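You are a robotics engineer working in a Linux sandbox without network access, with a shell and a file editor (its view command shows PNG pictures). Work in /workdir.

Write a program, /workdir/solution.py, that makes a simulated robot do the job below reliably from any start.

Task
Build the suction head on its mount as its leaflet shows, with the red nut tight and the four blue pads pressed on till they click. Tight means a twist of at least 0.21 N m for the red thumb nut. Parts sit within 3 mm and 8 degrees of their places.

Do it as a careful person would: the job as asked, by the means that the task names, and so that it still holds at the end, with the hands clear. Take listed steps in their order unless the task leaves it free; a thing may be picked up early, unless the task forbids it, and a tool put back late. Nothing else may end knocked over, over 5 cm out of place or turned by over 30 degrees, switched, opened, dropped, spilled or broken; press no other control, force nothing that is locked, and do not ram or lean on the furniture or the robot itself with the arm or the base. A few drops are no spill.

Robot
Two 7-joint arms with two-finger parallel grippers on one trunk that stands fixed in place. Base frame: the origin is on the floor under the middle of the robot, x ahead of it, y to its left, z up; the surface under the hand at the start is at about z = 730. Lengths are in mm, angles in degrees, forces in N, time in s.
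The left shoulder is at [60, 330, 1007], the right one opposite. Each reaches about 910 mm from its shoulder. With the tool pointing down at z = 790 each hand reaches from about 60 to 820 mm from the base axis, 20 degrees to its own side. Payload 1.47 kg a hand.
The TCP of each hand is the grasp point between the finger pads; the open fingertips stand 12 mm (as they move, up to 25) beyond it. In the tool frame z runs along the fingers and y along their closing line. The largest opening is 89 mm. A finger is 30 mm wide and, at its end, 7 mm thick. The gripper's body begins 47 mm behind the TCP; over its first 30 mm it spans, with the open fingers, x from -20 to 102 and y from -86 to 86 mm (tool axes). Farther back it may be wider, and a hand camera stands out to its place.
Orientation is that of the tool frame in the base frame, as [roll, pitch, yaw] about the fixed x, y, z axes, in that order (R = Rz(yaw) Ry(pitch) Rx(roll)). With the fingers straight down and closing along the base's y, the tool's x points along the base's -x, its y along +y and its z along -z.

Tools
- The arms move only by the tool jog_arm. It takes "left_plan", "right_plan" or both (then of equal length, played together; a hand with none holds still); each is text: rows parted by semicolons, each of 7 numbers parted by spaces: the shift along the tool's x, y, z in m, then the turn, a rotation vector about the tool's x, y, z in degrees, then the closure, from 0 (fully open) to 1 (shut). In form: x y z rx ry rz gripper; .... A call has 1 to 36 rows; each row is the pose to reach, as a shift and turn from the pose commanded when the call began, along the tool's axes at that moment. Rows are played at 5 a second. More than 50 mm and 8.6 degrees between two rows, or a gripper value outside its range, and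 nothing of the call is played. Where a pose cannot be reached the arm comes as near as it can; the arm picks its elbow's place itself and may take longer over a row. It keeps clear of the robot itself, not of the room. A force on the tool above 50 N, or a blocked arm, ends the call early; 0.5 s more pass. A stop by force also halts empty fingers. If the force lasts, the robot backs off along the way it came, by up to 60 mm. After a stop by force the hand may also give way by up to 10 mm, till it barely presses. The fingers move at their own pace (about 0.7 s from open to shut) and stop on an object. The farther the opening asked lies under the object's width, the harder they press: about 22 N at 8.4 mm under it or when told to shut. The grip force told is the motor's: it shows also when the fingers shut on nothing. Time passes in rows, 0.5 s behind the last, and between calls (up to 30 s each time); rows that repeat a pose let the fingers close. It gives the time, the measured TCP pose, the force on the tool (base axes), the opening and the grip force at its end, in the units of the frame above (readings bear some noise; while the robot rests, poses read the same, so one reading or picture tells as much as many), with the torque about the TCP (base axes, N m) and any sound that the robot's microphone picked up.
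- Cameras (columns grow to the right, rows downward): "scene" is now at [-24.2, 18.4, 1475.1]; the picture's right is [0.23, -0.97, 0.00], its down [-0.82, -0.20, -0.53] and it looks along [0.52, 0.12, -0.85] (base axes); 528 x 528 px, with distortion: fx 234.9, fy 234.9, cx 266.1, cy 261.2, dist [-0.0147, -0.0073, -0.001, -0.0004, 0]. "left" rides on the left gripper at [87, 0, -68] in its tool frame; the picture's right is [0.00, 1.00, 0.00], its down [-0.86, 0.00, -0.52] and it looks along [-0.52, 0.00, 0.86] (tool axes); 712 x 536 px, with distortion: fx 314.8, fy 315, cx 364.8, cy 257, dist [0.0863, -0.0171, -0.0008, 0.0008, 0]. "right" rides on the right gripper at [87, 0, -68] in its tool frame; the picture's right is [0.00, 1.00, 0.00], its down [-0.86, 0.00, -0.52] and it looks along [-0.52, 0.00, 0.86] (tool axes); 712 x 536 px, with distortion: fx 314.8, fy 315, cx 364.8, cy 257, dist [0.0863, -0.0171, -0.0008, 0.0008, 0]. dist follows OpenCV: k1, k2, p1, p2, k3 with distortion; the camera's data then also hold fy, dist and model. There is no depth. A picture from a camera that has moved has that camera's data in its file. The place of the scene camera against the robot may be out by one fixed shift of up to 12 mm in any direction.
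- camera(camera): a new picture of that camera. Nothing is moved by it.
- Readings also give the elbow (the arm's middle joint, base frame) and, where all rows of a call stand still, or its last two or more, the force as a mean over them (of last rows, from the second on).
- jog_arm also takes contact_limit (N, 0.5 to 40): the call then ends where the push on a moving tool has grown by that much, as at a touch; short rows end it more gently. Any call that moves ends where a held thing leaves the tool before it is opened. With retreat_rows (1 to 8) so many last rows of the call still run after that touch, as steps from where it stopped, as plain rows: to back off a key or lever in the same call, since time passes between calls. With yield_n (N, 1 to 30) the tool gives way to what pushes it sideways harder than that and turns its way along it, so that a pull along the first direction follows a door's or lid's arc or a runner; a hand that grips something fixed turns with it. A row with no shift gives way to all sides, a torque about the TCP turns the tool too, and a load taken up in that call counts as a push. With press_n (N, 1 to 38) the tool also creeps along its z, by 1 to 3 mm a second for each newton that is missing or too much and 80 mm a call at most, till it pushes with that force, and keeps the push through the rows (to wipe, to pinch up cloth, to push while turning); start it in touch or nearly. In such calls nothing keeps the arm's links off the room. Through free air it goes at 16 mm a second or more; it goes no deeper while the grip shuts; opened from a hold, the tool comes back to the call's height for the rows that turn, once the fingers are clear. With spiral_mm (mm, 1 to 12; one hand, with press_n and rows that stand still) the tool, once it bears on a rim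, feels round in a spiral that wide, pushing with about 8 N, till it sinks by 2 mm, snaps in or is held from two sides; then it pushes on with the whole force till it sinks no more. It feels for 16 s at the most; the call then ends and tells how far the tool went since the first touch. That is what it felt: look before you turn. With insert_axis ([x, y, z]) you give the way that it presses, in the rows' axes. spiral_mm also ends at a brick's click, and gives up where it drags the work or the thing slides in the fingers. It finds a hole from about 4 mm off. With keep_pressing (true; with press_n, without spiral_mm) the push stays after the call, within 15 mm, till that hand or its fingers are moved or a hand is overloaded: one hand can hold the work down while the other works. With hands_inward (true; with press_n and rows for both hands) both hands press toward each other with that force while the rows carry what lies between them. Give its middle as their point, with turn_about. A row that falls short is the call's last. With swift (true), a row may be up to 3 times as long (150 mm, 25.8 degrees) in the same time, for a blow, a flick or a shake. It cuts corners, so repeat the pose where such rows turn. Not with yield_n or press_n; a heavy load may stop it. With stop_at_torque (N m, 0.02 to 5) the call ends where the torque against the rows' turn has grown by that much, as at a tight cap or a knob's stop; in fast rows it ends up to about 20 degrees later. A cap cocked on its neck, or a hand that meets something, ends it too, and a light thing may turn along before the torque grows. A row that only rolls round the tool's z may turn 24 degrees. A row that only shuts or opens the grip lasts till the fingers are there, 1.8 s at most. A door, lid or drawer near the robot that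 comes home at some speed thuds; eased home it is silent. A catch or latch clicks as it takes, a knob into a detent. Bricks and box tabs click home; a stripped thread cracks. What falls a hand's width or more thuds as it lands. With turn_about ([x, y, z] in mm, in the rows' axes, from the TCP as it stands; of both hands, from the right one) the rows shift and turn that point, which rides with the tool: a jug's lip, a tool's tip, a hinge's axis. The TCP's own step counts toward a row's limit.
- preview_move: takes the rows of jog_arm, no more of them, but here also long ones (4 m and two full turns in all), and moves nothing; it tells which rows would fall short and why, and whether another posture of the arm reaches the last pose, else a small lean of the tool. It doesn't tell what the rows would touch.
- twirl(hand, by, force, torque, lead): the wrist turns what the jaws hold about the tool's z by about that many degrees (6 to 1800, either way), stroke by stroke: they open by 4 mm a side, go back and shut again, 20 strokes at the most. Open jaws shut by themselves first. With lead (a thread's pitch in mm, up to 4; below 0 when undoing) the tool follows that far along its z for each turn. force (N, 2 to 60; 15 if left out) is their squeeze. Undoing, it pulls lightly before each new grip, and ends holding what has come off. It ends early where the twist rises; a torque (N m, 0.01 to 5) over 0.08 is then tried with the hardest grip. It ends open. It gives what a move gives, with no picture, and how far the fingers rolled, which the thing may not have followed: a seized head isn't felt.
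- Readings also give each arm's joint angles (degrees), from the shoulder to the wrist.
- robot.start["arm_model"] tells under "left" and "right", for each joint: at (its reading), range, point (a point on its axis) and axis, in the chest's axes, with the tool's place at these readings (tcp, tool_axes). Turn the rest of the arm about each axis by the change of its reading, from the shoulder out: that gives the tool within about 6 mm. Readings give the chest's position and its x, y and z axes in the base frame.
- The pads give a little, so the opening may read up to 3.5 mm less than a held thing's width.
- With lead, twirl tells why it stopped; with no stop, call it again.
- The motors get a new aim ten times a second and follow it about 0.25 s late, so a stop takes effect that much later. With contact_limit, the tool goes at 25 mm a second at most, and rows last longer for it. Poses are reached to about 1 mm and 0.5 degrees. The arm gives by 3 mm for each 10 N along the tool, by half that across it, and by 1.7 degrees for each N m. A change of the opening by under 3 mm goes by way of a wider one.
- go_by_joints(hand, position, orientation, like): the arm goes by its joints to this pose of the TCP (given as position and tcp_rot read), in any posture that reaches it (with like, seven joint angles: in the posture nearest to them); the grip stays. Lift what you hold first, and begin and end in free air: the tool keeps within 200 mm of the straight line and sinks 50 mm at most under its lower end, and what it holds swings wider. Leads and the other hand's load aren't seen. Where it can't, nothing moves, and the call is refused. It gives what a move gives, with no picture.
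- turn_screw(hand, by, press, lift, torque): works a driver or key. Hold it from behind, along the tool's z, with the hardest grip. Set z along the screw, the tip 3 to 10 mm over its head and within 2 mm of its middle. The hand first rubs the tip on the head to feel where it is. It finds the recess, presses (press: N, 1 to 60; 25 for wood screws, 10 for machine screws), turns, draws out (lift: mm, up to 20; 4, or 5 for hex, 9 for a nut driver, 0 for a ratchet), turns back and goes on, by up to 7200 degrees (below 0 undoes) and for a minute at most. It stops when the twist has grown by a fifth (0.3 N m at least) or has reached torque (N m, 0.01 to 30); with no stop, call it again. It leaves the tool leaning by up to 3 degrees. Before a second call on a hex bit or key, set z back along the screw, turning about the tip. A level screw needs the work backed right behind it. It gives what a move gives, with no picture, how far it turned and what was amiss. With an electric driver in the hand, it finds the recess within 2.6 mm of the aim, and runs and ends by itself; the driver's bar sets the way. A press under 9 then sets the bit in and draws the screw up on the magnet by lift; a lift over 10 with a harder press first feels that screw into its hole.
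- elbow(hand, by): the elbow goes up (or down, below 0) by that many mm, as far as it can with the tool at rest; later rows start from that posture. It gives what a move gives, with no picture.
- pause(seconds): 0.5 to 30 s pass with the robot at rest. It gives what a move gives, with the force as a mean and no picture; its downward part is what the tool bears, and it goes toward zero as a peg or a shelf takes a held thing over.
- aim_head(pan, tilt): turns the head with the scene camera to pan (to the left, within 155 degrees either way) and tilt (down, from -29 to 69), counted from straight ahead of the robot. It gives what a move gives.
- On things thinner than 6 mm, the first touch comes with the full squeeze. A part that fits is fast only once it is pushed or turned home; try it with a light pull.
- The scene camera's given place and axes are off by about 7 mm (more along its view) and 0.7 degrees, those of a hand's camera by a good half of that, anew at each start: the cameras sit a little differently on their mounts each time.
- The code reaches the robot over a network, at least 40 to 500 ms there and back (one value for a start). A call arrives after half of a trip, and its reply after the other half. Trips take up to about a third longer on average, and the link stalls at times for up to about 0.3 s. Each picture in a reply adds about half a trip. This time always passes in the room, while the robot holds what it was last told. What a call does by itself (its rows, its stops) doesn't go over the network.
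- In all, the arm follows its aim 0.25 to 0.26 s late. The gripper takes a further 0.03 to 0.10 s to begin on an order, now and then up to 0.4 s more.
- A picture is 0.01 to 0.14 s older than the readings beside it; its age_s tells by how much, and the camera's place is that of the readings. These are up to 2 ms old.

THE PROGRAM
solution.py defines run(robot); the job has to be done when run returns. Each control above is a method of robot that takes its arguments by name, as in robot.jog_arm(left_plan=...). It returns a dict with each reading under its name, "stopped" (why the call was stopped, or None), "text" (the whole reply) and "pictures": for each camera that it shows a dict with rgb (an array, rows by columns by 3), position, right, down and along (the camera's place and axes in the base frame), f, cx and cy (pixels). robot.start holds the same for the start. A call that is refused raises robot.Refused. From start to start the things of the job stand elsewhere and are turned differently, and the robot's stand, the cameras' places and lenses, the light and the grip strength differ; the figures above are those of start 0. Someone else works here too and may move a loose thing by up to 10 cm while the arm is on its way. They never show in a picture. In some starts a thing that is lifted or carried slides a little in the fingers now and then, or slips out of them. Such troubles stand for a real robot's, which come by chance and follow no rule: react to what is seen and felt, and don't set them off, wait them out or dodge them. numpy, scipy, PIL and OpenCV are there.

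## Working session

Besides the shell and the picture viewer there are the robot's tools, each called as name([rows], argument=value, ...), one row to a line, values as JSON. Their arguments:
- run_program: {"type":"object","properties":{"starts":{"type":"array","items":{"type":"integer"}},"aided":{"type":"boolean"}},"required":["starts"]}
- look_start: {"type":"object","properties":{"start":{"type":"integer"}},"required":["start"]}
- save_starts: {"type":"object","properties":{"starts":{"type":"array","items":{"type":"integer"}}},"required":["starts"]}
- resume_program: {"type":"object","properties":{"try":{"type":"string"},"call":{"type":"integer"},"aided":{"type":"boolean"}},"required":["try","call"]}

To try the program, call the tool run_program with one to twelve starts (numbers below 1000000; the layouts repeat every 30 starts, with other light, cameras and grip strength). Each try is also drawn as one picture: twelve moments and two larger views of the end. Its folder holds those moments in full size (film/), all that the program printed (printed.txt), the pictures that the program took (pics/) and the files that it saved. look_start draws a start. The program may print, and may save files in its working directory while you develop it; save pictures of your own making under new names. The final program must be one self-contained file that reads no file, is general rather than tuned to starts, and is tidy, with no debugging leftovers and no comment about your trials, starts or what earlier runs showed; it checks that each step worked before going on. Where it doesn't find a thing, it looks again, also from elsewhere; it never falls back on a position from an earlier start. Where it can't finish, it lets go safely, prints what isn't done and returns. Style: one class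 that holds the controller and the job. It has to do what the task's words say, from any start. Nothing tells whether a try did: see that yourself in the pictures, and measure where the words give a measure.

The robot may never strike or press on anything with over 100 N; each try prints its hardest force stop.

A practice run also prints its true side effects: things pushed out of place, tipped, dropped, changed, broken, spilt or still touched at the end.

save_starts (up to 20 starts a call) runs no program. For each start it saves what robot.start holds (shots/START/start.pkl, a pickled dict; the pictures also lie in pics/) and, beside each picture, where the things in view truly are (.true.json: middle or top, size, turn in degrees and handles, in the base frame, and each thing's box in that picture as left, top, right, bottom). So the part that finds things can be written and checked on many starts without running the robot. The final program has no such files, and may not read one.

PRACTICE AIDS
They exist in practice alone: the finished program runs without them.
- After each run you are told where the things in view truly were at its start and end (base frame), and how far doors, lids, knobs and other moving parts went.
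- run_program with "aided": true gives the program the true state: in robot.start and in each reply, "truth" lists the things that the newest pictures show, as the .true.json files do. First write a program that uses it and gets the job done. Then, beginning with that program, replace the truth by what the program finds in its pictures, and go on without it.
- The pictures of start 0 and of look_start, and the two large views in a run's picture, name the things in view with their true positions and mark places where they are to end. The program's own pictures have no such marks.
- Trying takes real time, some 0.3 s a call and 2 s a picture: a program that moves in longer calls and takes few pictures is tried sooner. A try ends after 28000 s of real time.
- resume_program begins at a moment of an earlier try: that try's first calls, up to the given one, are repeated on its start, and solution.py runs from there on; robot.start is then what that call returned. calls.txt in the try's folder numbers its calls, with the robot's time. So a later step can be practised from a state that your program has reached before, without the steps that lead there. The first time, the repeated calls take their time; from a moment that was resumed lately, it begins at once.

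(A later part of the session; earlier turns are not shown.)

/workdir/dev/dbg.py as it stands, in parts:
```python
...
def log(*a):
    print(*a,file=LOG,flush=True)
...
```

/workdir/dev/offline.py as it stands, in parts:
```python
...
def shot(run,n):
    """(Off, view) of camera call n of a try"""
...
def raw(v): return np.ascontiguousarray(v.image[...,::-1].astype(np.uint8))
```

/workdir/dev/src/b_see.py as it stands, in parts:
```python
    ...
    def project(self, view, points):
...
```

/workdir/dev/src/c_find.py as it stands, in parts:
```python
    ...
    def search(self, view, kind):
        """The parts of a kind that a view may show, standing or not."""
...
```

View /workdir/runs/025_start240/film.png

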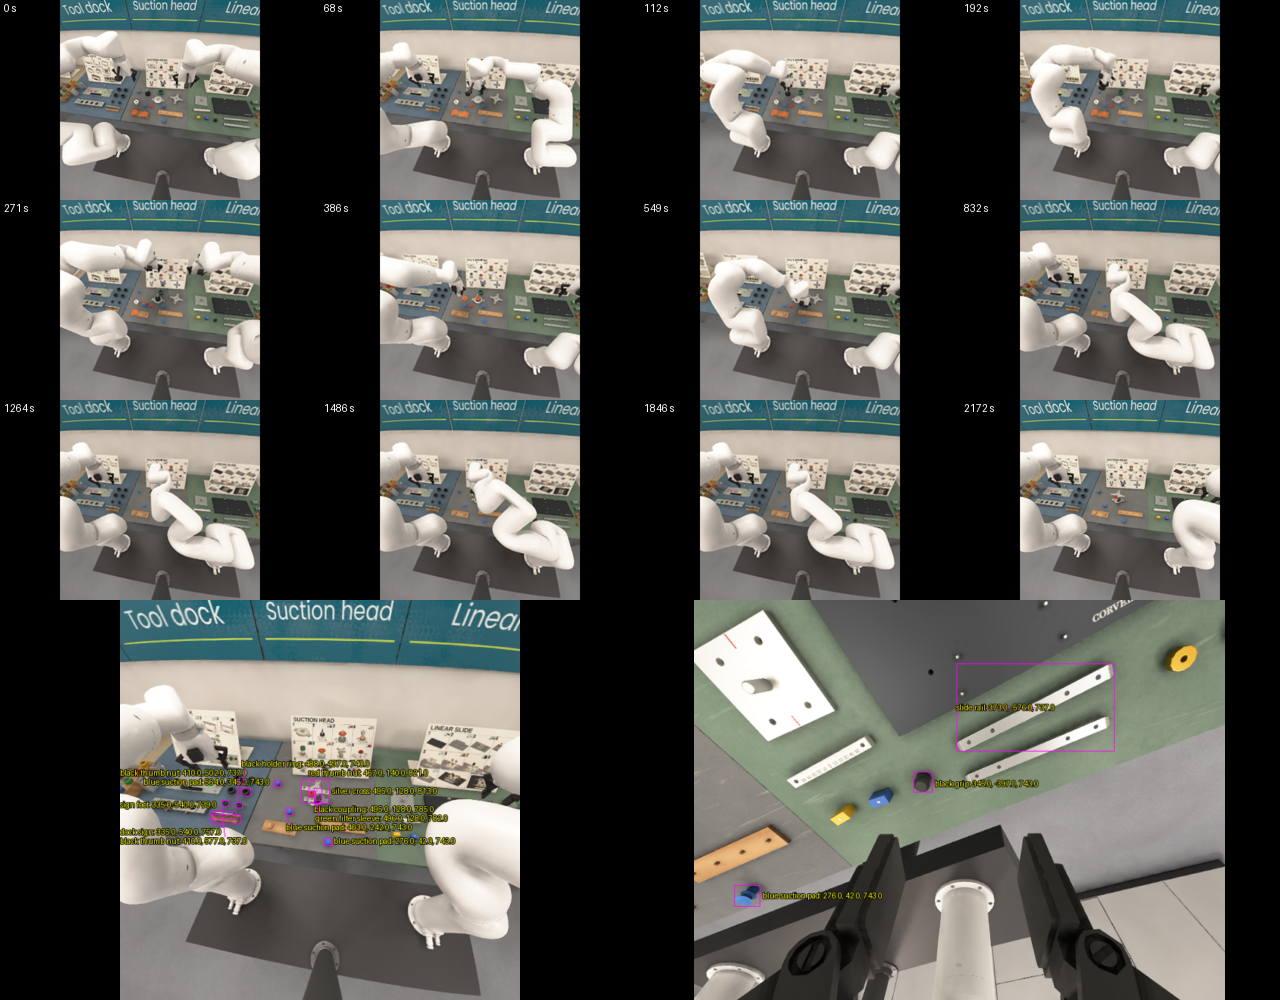

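```bash
cd /workdir; grep -n "camera\|^HOLD\|^CONF\|##" runs/025_start240/log.txt | awk '/dropped nut/{f=1} f' | head -14 | cut -c1-120; awk '/STEP 1 seal t 372/{f=1} f' runs/025_start264/log.txt | head -32 | cut -c1-230;  awk '/dropped nut/{f=1} f' runs/025_start240/log.txt | grep twi | head -4 | cut -c1-420
```

```text
425:## t636 step6 Setback: TEST dropped nut at [-88.  62. 159.]
429:306 camera left
430:307 camera right
433:309 camera left
434:310 camera right
437:312 camera left
438:313 camera right
447:316 camera right
449:CONFIRM True nut [273.58 150.95 730.  ] yaw -0.0 lean 0.0 s0.99 -> nut [271.15 152.35 729.99] yaw -0.0 lean 0.0 s0.9
457:324 camera right
458:HOLD nut [-0.21 -0.   28.94] -> [-1.99  0.15 33.8 ] tilt -1.2 score 0.99 mid [492.2  125.95 861.17] [([493.0, 126.0,
487:## t1116 step6 Setback: the nut did not get tight
508:## t1549 step6 Setback: the nut did not get tight
536:## t1992 step6 Setback: the nut did not get tight
STEP 1 seal t 372.0
149 jog l t377.8 at [321.2, 183.1, 887.8] err [-0.1  0.3 -2. ] y-90 t0 j7 -57.0 F [-0.3, -0.2, 0.5] w 72.2
150 camera left
   seen ['pad 290,99,730 1.00', 'filter 518,278,730 1.00', 'seal 322,182,746 0.99', 'pad 491,155,730 0.99', 'seal 303,271,746 0.95', 'pad 433,150,730 0.93']
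CONFIRM True seal [321.3  182.79 745.8 ] yaw 0.0 lean 0.0 s1.00 -> seal [321.52 182.38 745.81] yaw -0.0 lean 0.0 s1.00 [([322.0, 182.0, 748.0], -78.0, 0)] 10
151 jog l t382.9 at [322.1, 183.0, 816.6] err [0.6 0.6 1. ] y-90 t0 j7 -57.6 F [0.4, -0.4, -0.5] w 72.2 lim6
152 jog l t385.9 at [320.9, 182.3, 767.8] err [-0.6 -0.1 -0.8] y-90 t0 j7 -58.5 F [0.1, 0.4, 0.5] w 72.2 lim6
153 jog l t387.1 at [320.4, 182.4, 765.5] err [-1.1  0.  -0.1] y-90 t0 j7 -58.6 F [-0.7, -0.4, -0.1] w 72.2 lim6
154 jog l t388.8 at [321.6, 182.2, 765.5] err [ 1.2 -0.2  0. ] y-90 t0 j7 -59.1 F [0.2, 0.4, 0.3] w 52.3
155 jog l t390.8 at [322.3, 182.5, 816.1] err [0.8 0.1 0.5] y-90 t0 j7 -57.7 F [-0.2, -0.5, -0.5] w 51.8
156 jog l t392.4 at [320.4, 182.4, 889.5] err [-1.9 -0.1 -0.3] y-90 t0 j7 -56.0 F [0.6, -0.6, 0.8] w 51.8
157 jog l t395.9 at [496.1, 79.7, 891.2] err [1.1 1.4 1.4] y-30 t0 j7 -0.9 F [-1.0, -0.3, -0.5] w 51.8
158 camera left
HOLD seal [-0.18 -0.   19.89] -> [ 1.41 -0.1  15.83] tilt 1.0 score 0.95 mid [497.42  79.04 877.97] [([498.0, 79.0, 879.0], -15.0, 2)]
159 jog l t399.8 at [493.1, 78.9, 833.1] err [-0.6 -0.  -0.3] y-30 t0 j7 -1.7 F [0.0, -0.7, -0.3] w 51.8 lim6
160 jog l t401.0 at [494.2, 79.0, 832.0] err [0.5 0.1 0.1] y-30 t0 j7 -1.2 F [-0.1, -0.5, 0.0] w 51.8 lim6
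161 jog l t402.2 at [493.7, 78.8, 831.0] err [-0.  -0.1  0.6] y-30 t0 j7 -1.8 F [-0.5, -1.0, 0.2] w 51.8 lim6
162 jog l t404.5 at [493.8, 78.7, 815.0] err [ 0.1 -0.2 42.6] y-30 t0 j7 -1.9 F [-0.2, 0.3, -0.9] w 51.8 lim4 stopped in row 7 (left hand): the force on the tool changed by as much as was asked; the commanded pose now lies on the 
163 jog l t407.5 at [493.7, 79.0, 790.8] err [-0.1  0.3 18.4] y-30 t0 j7 -2.2 F [0.0, 0.4, -0.2] w 51.8 lim4 stopped in row 11 (left hand): the force on the tool changed by as much as was asked; the commanded pose now lies on the 
164 jog l t409.5 at [493.8, 79.6, 784.7] err [ 0.1  0.6 12.3] y-30 t0 j7 -1.7 F [-0.6, 0.1, 0.9] w 51.8 lim4 stopped in row 6 (left hand): the force on the tool changed by as much as was asked; the commanded pose now lies on the r
165 jog l t410.9 at [493.9, 78.9, 784.6] err [ 0.2 -0.7 12.2] y-30 t0 j7 -1.7 F [0.5, -0.2, -0.4] w 51.8 lim4 stopped in row 3 (left hand): the force on the tool changed by as much as was asked; the commanded pose now lies on the 
166 jog l t412.3 at [494.1, 79.5, 789.4] err [ 0.4  0.6 -0.2] y-30 t0 j7 -2.6 F [-0.1, -0.2, -0.2] w 51.8 lim6
167 jog l t413.5 at [492.5, 79.7, 787.6] err [-1.2  0.8 -0.5] y-30 t0 j7 -2.2 F [0.2, -0.3, -0.3] w 51.8 lim6
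168 jog l t414.7 at [494.0, 78.4, 785.7] err [ 0.3 -0.5 -0.9] y-30 t0 j7 -2.1 F [-3.2, 1.6, 1.7] w 51.8 lim6
169 jog l t415.9 at [494.0, 78.5, 787.0] err [ 0.3 -0.4  0.4] y-30 t0 j7 -2.2 F [-2.4, 0.7, -0.1] w 51.8 lim6
170 jog l t417.2 at [494.0, 78.6, 787.1] err [ 0.3 -0.3  0.5] y-30 t0 j7 -1.2 F [-1.7, 0.1, -0.3] w 51.8 lim6
171 jog l t418.7 at [494.0, 78.8, 784.6] err [ 0.3 -0.1 12.2] y-30 t0 j7 -2.2 F [-0.2, 0.0, 0.9] w 51.8 lim4 stopped in row 4 (left hand): the force on the tool changed by as much as was asked; the commanded pose now lies on the r
172 jog l t422.2 at [494.6, 78.1, 836.9] err [ 0.6 -0.7  0.5] y-30 t0 j7 -0.9 F [-0.3, -0.2, -0.1] w 51.8
INSERT seal False calls 14 rel [ 0.89 -0.83 59.47] clicked False
173 jog l t423.6 at [493.7, 78.0, 890.2] err [-0.9 -0.1  0.4] y-30 t0 j7 -0.9 F [0.0, 0.0, 0.8] w 51.8
174 jog l t425.0 at [495.3, 78.9, 890.0] err [0.3 0.6 0.2] y-30 t0 j7 -1.1 F [0.2, 0.4, 0.3] w 51.8
175 camera left
337 twi r t757.7 at [494.2, 130.0, 846.7] err [-0.7  1.8 -0.9] y46 t0 j7 149.5 F [-0.3, -0.1, 0.1] w 48.8 fingers rolled: 1080.0 strokes: 7
342 twi r t831.8 at [493.3, 129.5, 846.4] err [-1.6  1.3 -0.3] y46 t0 j7 149.5 F [-1.2, 0.4, -0.5] w 48.8 fingers rolled: 1080.0 strokes: 7
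344 twi r t902.7 at [494.1, 129.7, 847.4] err [-0.8  1.5 -2. ] y46 t0 j7 148.8 F [-0.1, -0.3, 0.7] w 49.1 fingers rolled: 1080.0 strokes: 7
346 twi r t973.6 at [493.8, 128.5, 849.5] err [-1.1  0.3 -0.9] y46 t0 j7 148.6 F [-0.9, 0.1, -0.6] w 47.9 fingers rolled: 1080.0 strokes: 7
```

```bash
cd /workdir; cat > /tmp/v5.py <<'E'
exec(open('/workdir/dev/data.py').read().split("if __name__")[0])
import re
def crop(run,n,c,half=45,k=4):
    o,v=shot(run,n); px=o.project(v,np.array([c],float))[0]
    return cv2.resize(cv2.getRectSubPix(raw(v),(2*half,2*half),tuple(px)),None,fx=360/2/half,fy=360/2/half,interpolation=cv2.INTER_CUBIC)[::-1,::-1]
a=[crop('025_start240',307,[271,151,737],25),crop('025_start240',306,[271,151,737],25),crop('025_start240',316,[271,151,737]),crop('025_start240',324,[493,126,866],90)]
L=open('runs/025_start260/log.txt').read().split('\n'); b=[]
for i,l in enumerate(L):
    if l.startswith(('CONFIRM True nut','HOLD nut')):
        n=next(int(x.split()[0]) for x in L[i::-1] if ' camera' in x); c=eval(re.findall(r'\[\((\[.*?\])',l)[-1]); print(n,l)
        b.append(crop('025_start260',n,c,45 if l[0]=='C' else 90))
b=[crop('025_start260',2,[266,235,737],25),crop('025_start260',5,[266,235,737],25)]+b
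cv2.imwrite('/tmp/a.png',np.vstack([np.hstack(a),np.hstack(b[:4])]))
E
python3 /tmp/v5.py
```

```text
304 CONFIRM True nut [266.04 235.02 730.01] yaw -0.0 lean 0.0 s0.98 -> nut [265.42 235.24 730.01] yaw -0.0 lean 0.0 s0.98 [([266.0, 235.0, 737.0], -127.0, 0)] 5
313 HOLD nut [-1.4  -0.   29.97] -> [-2.23 -0.01 30.89] tilt -0.7 score 0.97 mid [493.86  27.5  866.54] [([495.0, 28.0, 868.0], -155.0, 1)]
```

View /tmp/a.png

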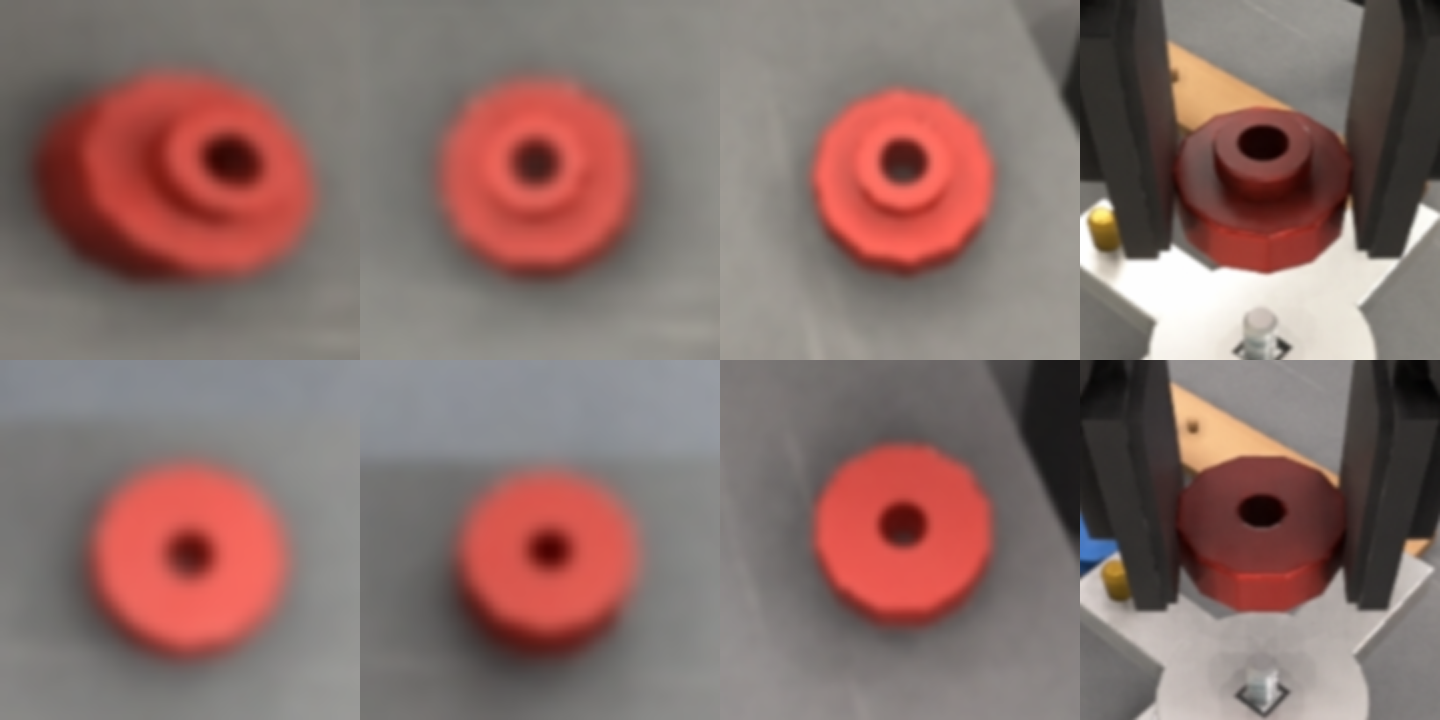

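```bash
cd /workdir; python3 - <<'E'
import glob,re
for f in sorted(glob.glob('runs/0[12]*/log.txt')):
    L=open(f).read().split('\n')
    for i,l in enumerate(L):
        if l.startswith('##') and ('slipped' in l or 'left the tool' in l):
            prev=[x for x in L[max(0,i-14):i] if re.match(r'\d+ jog',x)][-3:]
            k=re.search(r'the (\w+) slipped',l); k=k[1] if k else '?'
            nxt=[x for x in L[i:i+40] if x.startswith('    '+k)]
            nxt=[re.findall(r'\[\((.*)\)\]',x) for x in nxt]
            nxt=[n[0] for n in nxt if n]
            print(f[5:-8],l[3:60],'|',[re.search(r'at (\[.*?\])',p)[1]+re.search(r' w ([\d.]+)',p)[0] for p in prev],'|',[n for n in nxt if not n.endswith(', 0')][:2])
E
```

```text
017_start49 t425 step3 Setback: the sleeve slipped out of the fingers | ['[510.8, 142.1, 764.2] w 53.7', '[510.4, 142.5, 783.8] w 53.7', '[510.0, 141.9, 891.0] w 0.0'] | []
017_start65 t264 step5 Setback: the pad slipped out of the fingers | ['[608.6, 186.2, 891.1] w 29.1', '[574.7, 233.7, 890.6] w 29.1', '[575.7, 233.5, 800.1] w 12.3'] | ['[633.0, 218.0, 743.0], 169.0, 180']
022_start182 t680 step10 Setback: the pad slipped out of the fingers | ['[291.1, -36.4, 785.8] w 29.4', '[291.3, -36.5, 889.3] w 29.4', '[473.1, 65.3, 917.6] w 0.0'] | ['[438.0, 9.0, 743.0], -30.0, 180']
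024_start220 t129 step0 Setback: the coupling slipped out of the finge | ['[608.4, 97.9, 866.6] w 9.6', '[607.7, 97.4, 889.5] w 9.6', '[546.5, -20.7, 891.4] w 0.0'] | []
024_start220 t844 step9 Setback: the pad slipped out of the fingers | ['[634.8, 5.1, 765.5] w 29.6', '[642.5, 15.0, 813.6] w 29.6', '[644.7, 16.4, 889.6] w 0.0'] | ['[630.0, -65.0, 743.0], 77.0, 180']
024_start220 t845 step9 Setback: stopped in row 1 (left hand): the hel | ['[642.5, 15.0, 813.6] w 29.6', '[644.7, 16.4, 889.6] w 0.0', '[644.2, 16.2, 889.2] w 0.0'] | []
024_start220 t923 step9 Setback: the pad slipped out of the fingers | ['[573.4, -169.2, 760.9] w 28.7', '[593.8, -157.5, 802.3] w 28.7', '[595.6, -157.9, 891.2] w 0.0'] | ['[725.0, -88.0, 747.0], -171.0, 164']
024_start220 t924 step9 Setback: stopped in row 1 (right hand): the he | ['[593.8, -157.5, 802.3] w 28.7', '[595.6, -157.9, 891.2] w 0.0', '[595.3, -157.9, 892.1] w 0.0'] | []
024_start226 t367 step5 Setback: the pad slipped out of the fingers | ['[661.7, -188.6, 765.7] w 46.5', '[661.7, -188.5, 765.7] w 29.0', '[661.9, -188.6, 816.6] w 3.7'] | ['[672.0, -191.0, 743.0], 100.0, 71']
024_start238 t96 step0 Setback: the coupling slipped out of the finger | ['[269.5, -43.0, 816.4] w 9.3', '[267.7, -42.2, 865.5] w 9.3', '[267.8, -42.6, 890.3] w 0.0'] | []
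024_start238 t96 step0 Setback: stopped in row 2 (right hand): the hel | ['[267.7, -42.2, 865.5] w 9.3', '[267.8, -42.6, 890.3] w 0.0', '[267.7, -41.5, 895.6] w 0.0'] | []
025_start265 t131 step0 Setback: the coupling slipped out of the finge | ['[666.3, 182.9, 816.4] w 28.1', '[666.3, 182.4, 816.4] w 9.7', '[666.2, 182.9, 866.9] w 0.0'] | []
025_start265 t366 step3 Setback: the sleeve slipped out of the fingers | ['[685.9, -52.3, 764.6] w 70.0', '[686.2, -51.8, 764.6] w 53.3', '[677.3, -55.6, 811.8] w 0.3'] | []
```

```bash
cd /workdir; g(){ grep -v '^[0-9]' runs/$1/log.txt | grep -v '^   seen\|^CALIB' | cut -c1-200; }; g 025_start240 | awk '/dropped nut/{exit} 1' | grep -v '^    [^p]' | grep -v '^    pad \[\(27\|40\|56\)'; g 025_start260 | awk '/dropped seal/{f=1} /STEP 2/{exit} f' | grep -v '^    [^s]'; ls runs/025_start240/film
```

```text
SURVEY mount [494.21 126.4  730.02] yaw 89.6 lean 0.0 s0.92 (array([658.24, 125.14, 730.02]), np.float64(2.0), (np.float64(-295.0), np.float64(175.0))) 309
    pad [415.39  64.9  738.  ] yaw -0.0 lean 0.0 s0.98 [([419.0, 63.0, 743.0], -109.0, 0)]
STEP 0 coupling t 98.1
CONFIRM True coupling [556.34 247.02 729.86] yaw -0.4 lean 0.0 s0.85 -> coupling [557.   247.01 729.99] yaw -0.0 lean 0.0 s0.85 [([557.0, 247.0, 773.0], -83.0, 0)] 11
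## t126 step0 Setback: TEST dropped coupling at [ 12.  19. 160.]
SURVEY mount [494.79 128.19 730.03] yaw 90.1 lean 0.0 s0.96 (array([658.24, 125.14, 730.02]), np.float64(2.0), (np.float64(-295.0), np.float64(175.0))) 306
    pad [419.04  63.56 730.  ] yaw 0.0 lean 0.0 s0.99 [([419.0, 63.0, 743.0], -109.0, 0)]
STEP 0 coupling t 135.6
CONFIRM True coupling [622.03 196.04 761.6 ] yaw -11.5 lean 110.3 s0.79 -> coupling [622.06 196.47 761.71] yaw -12.2 lean 110.7 s0.79 [([595.0, 226.0, 748.0], -107.0, 110)] 11
HOLD coupling [ 7.55  0.   19.56] -> [10.89  0.12 17.72] tilt -52.0 score 0.91 mid [586.65 232.09 884.88] [([565.0, 254.0, 871.0], -106.0, 110)]
SETDOWN coupling [513.86 268.37 730.  ] yaw 120.2 lean 0.0 s-1.00
CONFIRM True coupling [513.86 268.37 730.  ] yaw 120.2 lean 0.0 s-1.00 -> coupling [514.36 278.57 729.99] yaw -0.0 lean 0.0 s-1.00 [([514.0, 279.0, 773.0], 169.0, 0)] 11
HOLD coupling [-0.85  0.   87.11] -> [-1.36  0.24 87.41] tilt 5.2 score 0.77 mid [495.47 128.98 810.46] [([495.0, 129.0, 844.0], 180.0, 0)]
INSERT coupling True calls 6 rel [-0.04  0.67  2.34] clicked False
INSPECT -0.8 coupling [494.87 128.39 741.21] yaw 90.1 lean 0.0 s0.97 want [494.79 128.19 742.  ] [([495.0, 128.0, 785.0], 180.0, 0)]
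STEP 1 seal t 238.0
CONFIRM True seal [316.23 221.47 745.8 ] yaw 0.0 lean 0.0 s1.00 -> seal [316.36 221.33 745.8 ] yaw 0.0 lean 0.0 s1.00 [([316.0, 221.0, 748.0], -93.0, 0)] 10
## t261 step1 Setback: TEST dropped seal at [-21.  11. 161.]
SURVEY mount [494.79 128.19 730.03] yaw 90.1 lean 0.0 s0.96 (array([658.24, 125.14, 730.02]), np.float64(2.0), (np.float64(-295.0), np.float64(175.0))) 368
    pad [419.06  63.48 730.  ] yaw 0.0 lean 0.0 s1.00 [([419.0, 63.0, 743.0], -109.0, 0)]
STEP 1 seal t 270.7
CONFIRM True seal [321.69 311.37 745.8 ] yaw 0.0 lean 0.0 s0.83 -> seal [321.99 311.38 745.81] yaw 0.0 lean 0.0 s0.83 [([322.0, 311.0, 748.0], -93.0, 0)] 9
HOLD seal [-0.61  0.   21.7 ] -> [ 0.22  0.21 20.41] tilt -0.3 score 0.88 mid [495.17 128.14 873.6 ] [([495.0, 128.0, 873.0], -123.0, 2)]
INSERT seal True calls 6 rel [-0.6  -1.28  1.5 ] clicked False
INSPECT -0.2 seal [494.34 127.74 761.6 ] yaw 90.1 lean 0.0 s0.88 want [494.79 128.19 761.8 ] [([494.0, 127.0, 764.0], -123.0, 0)]
STEP 2 filter t 335.1
CONFIRM True seal [421.83 246.07 741.03] yaw 28.2 lean 28.0 s0.77 -> seal [424.11 244.26 743.56] yaw 49.6 lean 35.8 s0.77 [([428.0, 244.0, 750.0], 116.0, 44)] 8
HOLD seal [-1.2  -0.   14.85] -> [2.21 0.26 9.81] tilt 37.3 score 0.94 mid [427.06 243.08 881.6 ] [([427.0, 243.0, 881.0], 116.0, 42)]
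SETDOWN seal [499.44 266.74 730.  ] yaw 83.2 lean 0.0 s-1.00
CONFIRM True filter [430.03 331.35 730.  ] yaw -0.0 lean 0.0 s0.97 -> filter [429.73 330.76 730.  ] yaw 0.0 lean 0.0 s0.97 [([430.0, 331.0, 745.0], 166.0, 0)] 9
## t388 step2 Setback: TEST dropped filter at [-49. 152. 159.]
SURVEY mount [494.79 128.19 730.03] yaw 90.1 lean 0.0 s0.96 (array([658.24, 125.14, 730.02]), np.float64(2.0), (np.float64(-295.0), np.float64(175.0))) 367
    pad [419.    63.46 730.  ] yaw 0.0 lean 0.0 s0.99 [([419.0, 63.0, 743.0], -109.0, 0)]
STEP 2 filter t 397.5
CONFIRM True filter [451.99 280.01 730.  ] yaw -0.0 lean 0.0 s0.97 -> filter [451.71 279.75 730.  ] yaw 0.0 lean 0.0 s0.97 [([452.0, 280.0, 745.0], 170.0, 0)] 9
HOLD filter [-0.12  0.   36.41] -> [ 0.14  0.08 36.42] tilt -0.3 score 0.79 mid [494.87 127.23 867.89] [([495.0, 127.0, 868.0], 140.0, 0)]
INSERT filter True calls 5 rel [-0.4   0.17  0.59] clicked False
INSPECT 1.0 filter [494.53 128.21 767.73] yaw 90.1 lean 0.0 s0.91 want [494.79 128.19 766.7 ] [([494.0, 128.0, 782.0], 140.0, 0)]
STEP 3 sleeve t 456.4
CONFIRM True sleeve [586.92 112.8  730.01] yaw 0.0 lean 0.0 s0.97 -> sleeve [586.94 112.76 730.01] yaw -0.0 lean 0.0 s0.97 [([587.0, 113.0, 745.0], -97.0, 0)] 8
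HOLD sleeve [ 0.59 -0.   34.1 ] -> [ 0.2  -0.11 33.79] tilt 0.4 score 0.69 mid [496.78 127.04 871.17] [([497.0, 127.0, 871.0], -67.0, 0)]
INSERT sleeve True calls 5 rel [ 1.14 -0.46  0.92] clicked False
INSPECT 0.8 sleeve [495.96 127.84 767.47] yaw 90.1 lean 0.0 s0.60 want [494.79 128.19 766.7 ] [([496.0, 128.0, 782.0], -67.0, 0)]
STEP 4 seal t 495.4
CONFIRM True seal [498.65 266.21 730.  ] yaw 83.2 lean 0.0 s1.00 -> seal [498.78 266.7  730.01] yaw 83.2 lean 0.0 s1.00 [([499.0, 266.0, 732.0], 159.0, 0)] 7
HOLD seal [ 0.79 -0.   24.  ] -> [ 1.27  0.08 23.29] tilt -0.2 score 0.97 mid [494.12 127.59 867.53] [([494.0, 128.0, 868.0], 136.0, 0)]
INSERT seal True calls 6 rel [0.78 0.2  0.32] clicked False
INSPECT 0.2 seal [495.71 128.35 796.95] yaw 90.1 lean 0.0 s0.96 want [494.79 128.19 796.7 ] [([496.0, 128.0, 799.0], 136.0, 0)]
STEP 5 cross t 535.1
CONFIRM True pad [419.    63.46 730.  ] yaw 0.0 lean 0.0 s0.99 -> pad [418.83  63.37 730.  ] yaw 0.0 lean 0.0 s0.99 [([419.0, 63.0, 743.0], -109.0, 0)] 6
HOLD pad [-0.4  -0.   36.11] -> [ 0.91  0.18 35.82] tilt -1.0 score 0.92 mid [417.06  62.22 865.59] [([417.0, 63.0, 865.0], -110.0, 1)]
SETDOWN pad [274.51 118.   730.  ] yaw -35.5 lean 0.0 s-1.00
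CONFIRM True cross [531.58 -53.34 730.04] yaw 76.9 lean 0.0 s1.00 -> cross [531.47 -53.28 730.05] yaw 76.9 lean 0.0 s1.00 [([531.0, -53.0, 741.0], 167.0, 0)] 6
HOLD cross [ 0.59 -0.   23.76] -> [ 0.23  0.   23.52] tilt 0.4 score 0.93 mid [494.58 129.06 870.84] [([494.0, 129.0, 876.0], 180.0, 0)]
INSERT cross True calls 6 rel [-0.23  0.64  0.79] clicked False
INSPECT 0.3 cross [494.48 128.85 801.98] yaw 90.1 lean 0.0 s0.99 want [494.79 128.19 801.7 ] [([494.0, 129.0, 813.0], 180.0, 0)]
STEP 6 nut t 605.6
CONFIRM True nut [413.6  182.52 729.99] yaw -0.0 lean 0.0 s0.99 -> nut [413.41 182.   730.  ] yaw -0.0 lean 0.0 s0.99 [([414.0, 182.0, 737.0], 38.0, 0)] 5
## t228 step1 Setback: TEST dropped seal at [-21.  18. 159.]
SURVEY mount [495.11  28.1  729.91] yaw 90.0 lean 0.0 s0.97 (array([627.33,  23.89, 729.98]), np.float64(6.000000000000001), (np.float64(-310.0), np.float64(155.0))) 338
    seal [448.81  79.54 745.8 ] yaw -0.0 lean 0.0 s0.97 [([451.0, 77.0, 738.0], -124.0, 166)]
    seal [356.12 230.44 745.8 ] yaw 0.0 lean 0.0 s0.94 [([356.0, 230.0, 748.0], -81.0, 0)]
    sleeve [462.48 268.74 730.  ] yaw -0.0 lean 0.0 s0.95 [([462.0, 269.0, 745.0], -76.0, 0)]
STEP 1 seal t 238.8
CONFIRM True seal [448.81  79.54 745.8 ] yaw -0.0 lean 0.0 s0.97 -> seal [450.32  78.52 730.  ] yaw -0.0 lean 0.0 s0.97 [([451.0, 77.0, 738.0], -124.0, 166)] 10
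CONFIRM True pad [480.29 130.85 730.  ] yaw 0.0 lean 0.0 s1.00 -> pad [479.76 131.07 730.  ] yaw -0.0 lean 0.0 s1.00 [([480.0, 131.0, 743.0], -134.0, 0)] 10
HOLD pad [-0.68  0.   35.97] -> [-0.77 -0.55 36.2 ] tilt -0.1 score 0.95 mid [479.48 129.31 867.67] [([480.0, 129.0, 868.0], -132.0, 2)]
SETDOWN pad [470.75 183.26 730.  ] yaw -25.0 lean 0.0 s-1.00
CONFIRM True seal [450.32  78.52 730.  ] yaw -0.0 lean 0.0 s0.97 -> seal [449.91  77.42 738.  ] yaw -0.0 lean 0.0 s0.97 [([451.0, 77.0, 738.0], -124.0, 166)] 10
CONFIRM True seal [449.91  77.42 738.  ] yaw -0.0 lean 0.0 s0.97 -> seal [448.88  77.79 730.  ] yaw 0.0 lean 0.0 s0.97 [([451.0, 77.0, 738.0], -124.0, 166)] 10
HOLD seal [ 0.27 -0.   23.81] -> [ 1.11 -0.88 20.23] tilt -12.6 score 0.60 mid [498.4   28.02 870.72] [([499.0, 26.0, 874.0], -139.0, 167)]
## t341 step1 Setback: the seal cannot be put on as it is held
HOLD seal [ 1.11 -0.88 20.23] -> [ 1.6  -1.06 19.32] tilt -12.2 score 0.65 mid [498.92  27.87 871.64] [([499.0, 26.0, 874.0], -139.0, 167)]
SETDOWN seal [ 454.77 -101.77  730.  ] yaw -85.0 lean 0.0 s-1.00
SURVEY mount [495.11  28.1  729.91] yaw 90.0 lean 0.0 s0.97 (array([627.33,  23.89, 729.98]), np.float64(6.000000000000001), (np.float64(-310.0), np.float64(155.0))) 337
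    seal [ 451.52 -103.17  730.  ] yaw -85.0 lean 0.0 s1.00 [([453.0, -103.0, 732.0], 150.0, 180)]
    seal [354.95 230.61 745.8 ] yaw -0.0 lean 0.0 s0.93 [([356.0, 230.0, 748.0], -81.0, 0)]
    sleeve [462.29 268.57 730.  ] yaw -0.0 lean 0.0 s0.95 [([462.0, 269.0, 745.0], -76.0, 0)]
STEP 1 seal t 370.0
CONFIRM True seal [ 451.52 -103.17  730.  ] yaw -85.0 lean 0.0 s1.00 -> seal [ 453.29 -103.4   730.  ] yaw -85.0 lean 0.0 s1.00 [([453.0, -103.0, 732.0], 150.0, 180)] 10
HOLD seal [ 0.17  0.   24.31] -> [-0.32  0.1  24.48] tilt -0.1 score 1.00 mid [492.9   28.74 870.23] [([493.0, 28.0, 871.0], 160.0, 179)]
INSERT seal True calls 4 rel [ 0.37 -0.3  -0.17] clicked False
INSPECT -1.3 seal [495.15  28.13 760.49] yaw 90.0 lean 0.0 s0.90 want [495.11  28.1  761.8 ] [([496.0, 28.0, 764.0], 160.0, 180)]
00_0s.png
01_68s.png
02_112s.png
03_192s.png
04_271s.png
05_386s.png
06_549s.png
07_832s.png
08_1264s.png
09_1486s.png
10_1846s.png
11_2172s.png
```

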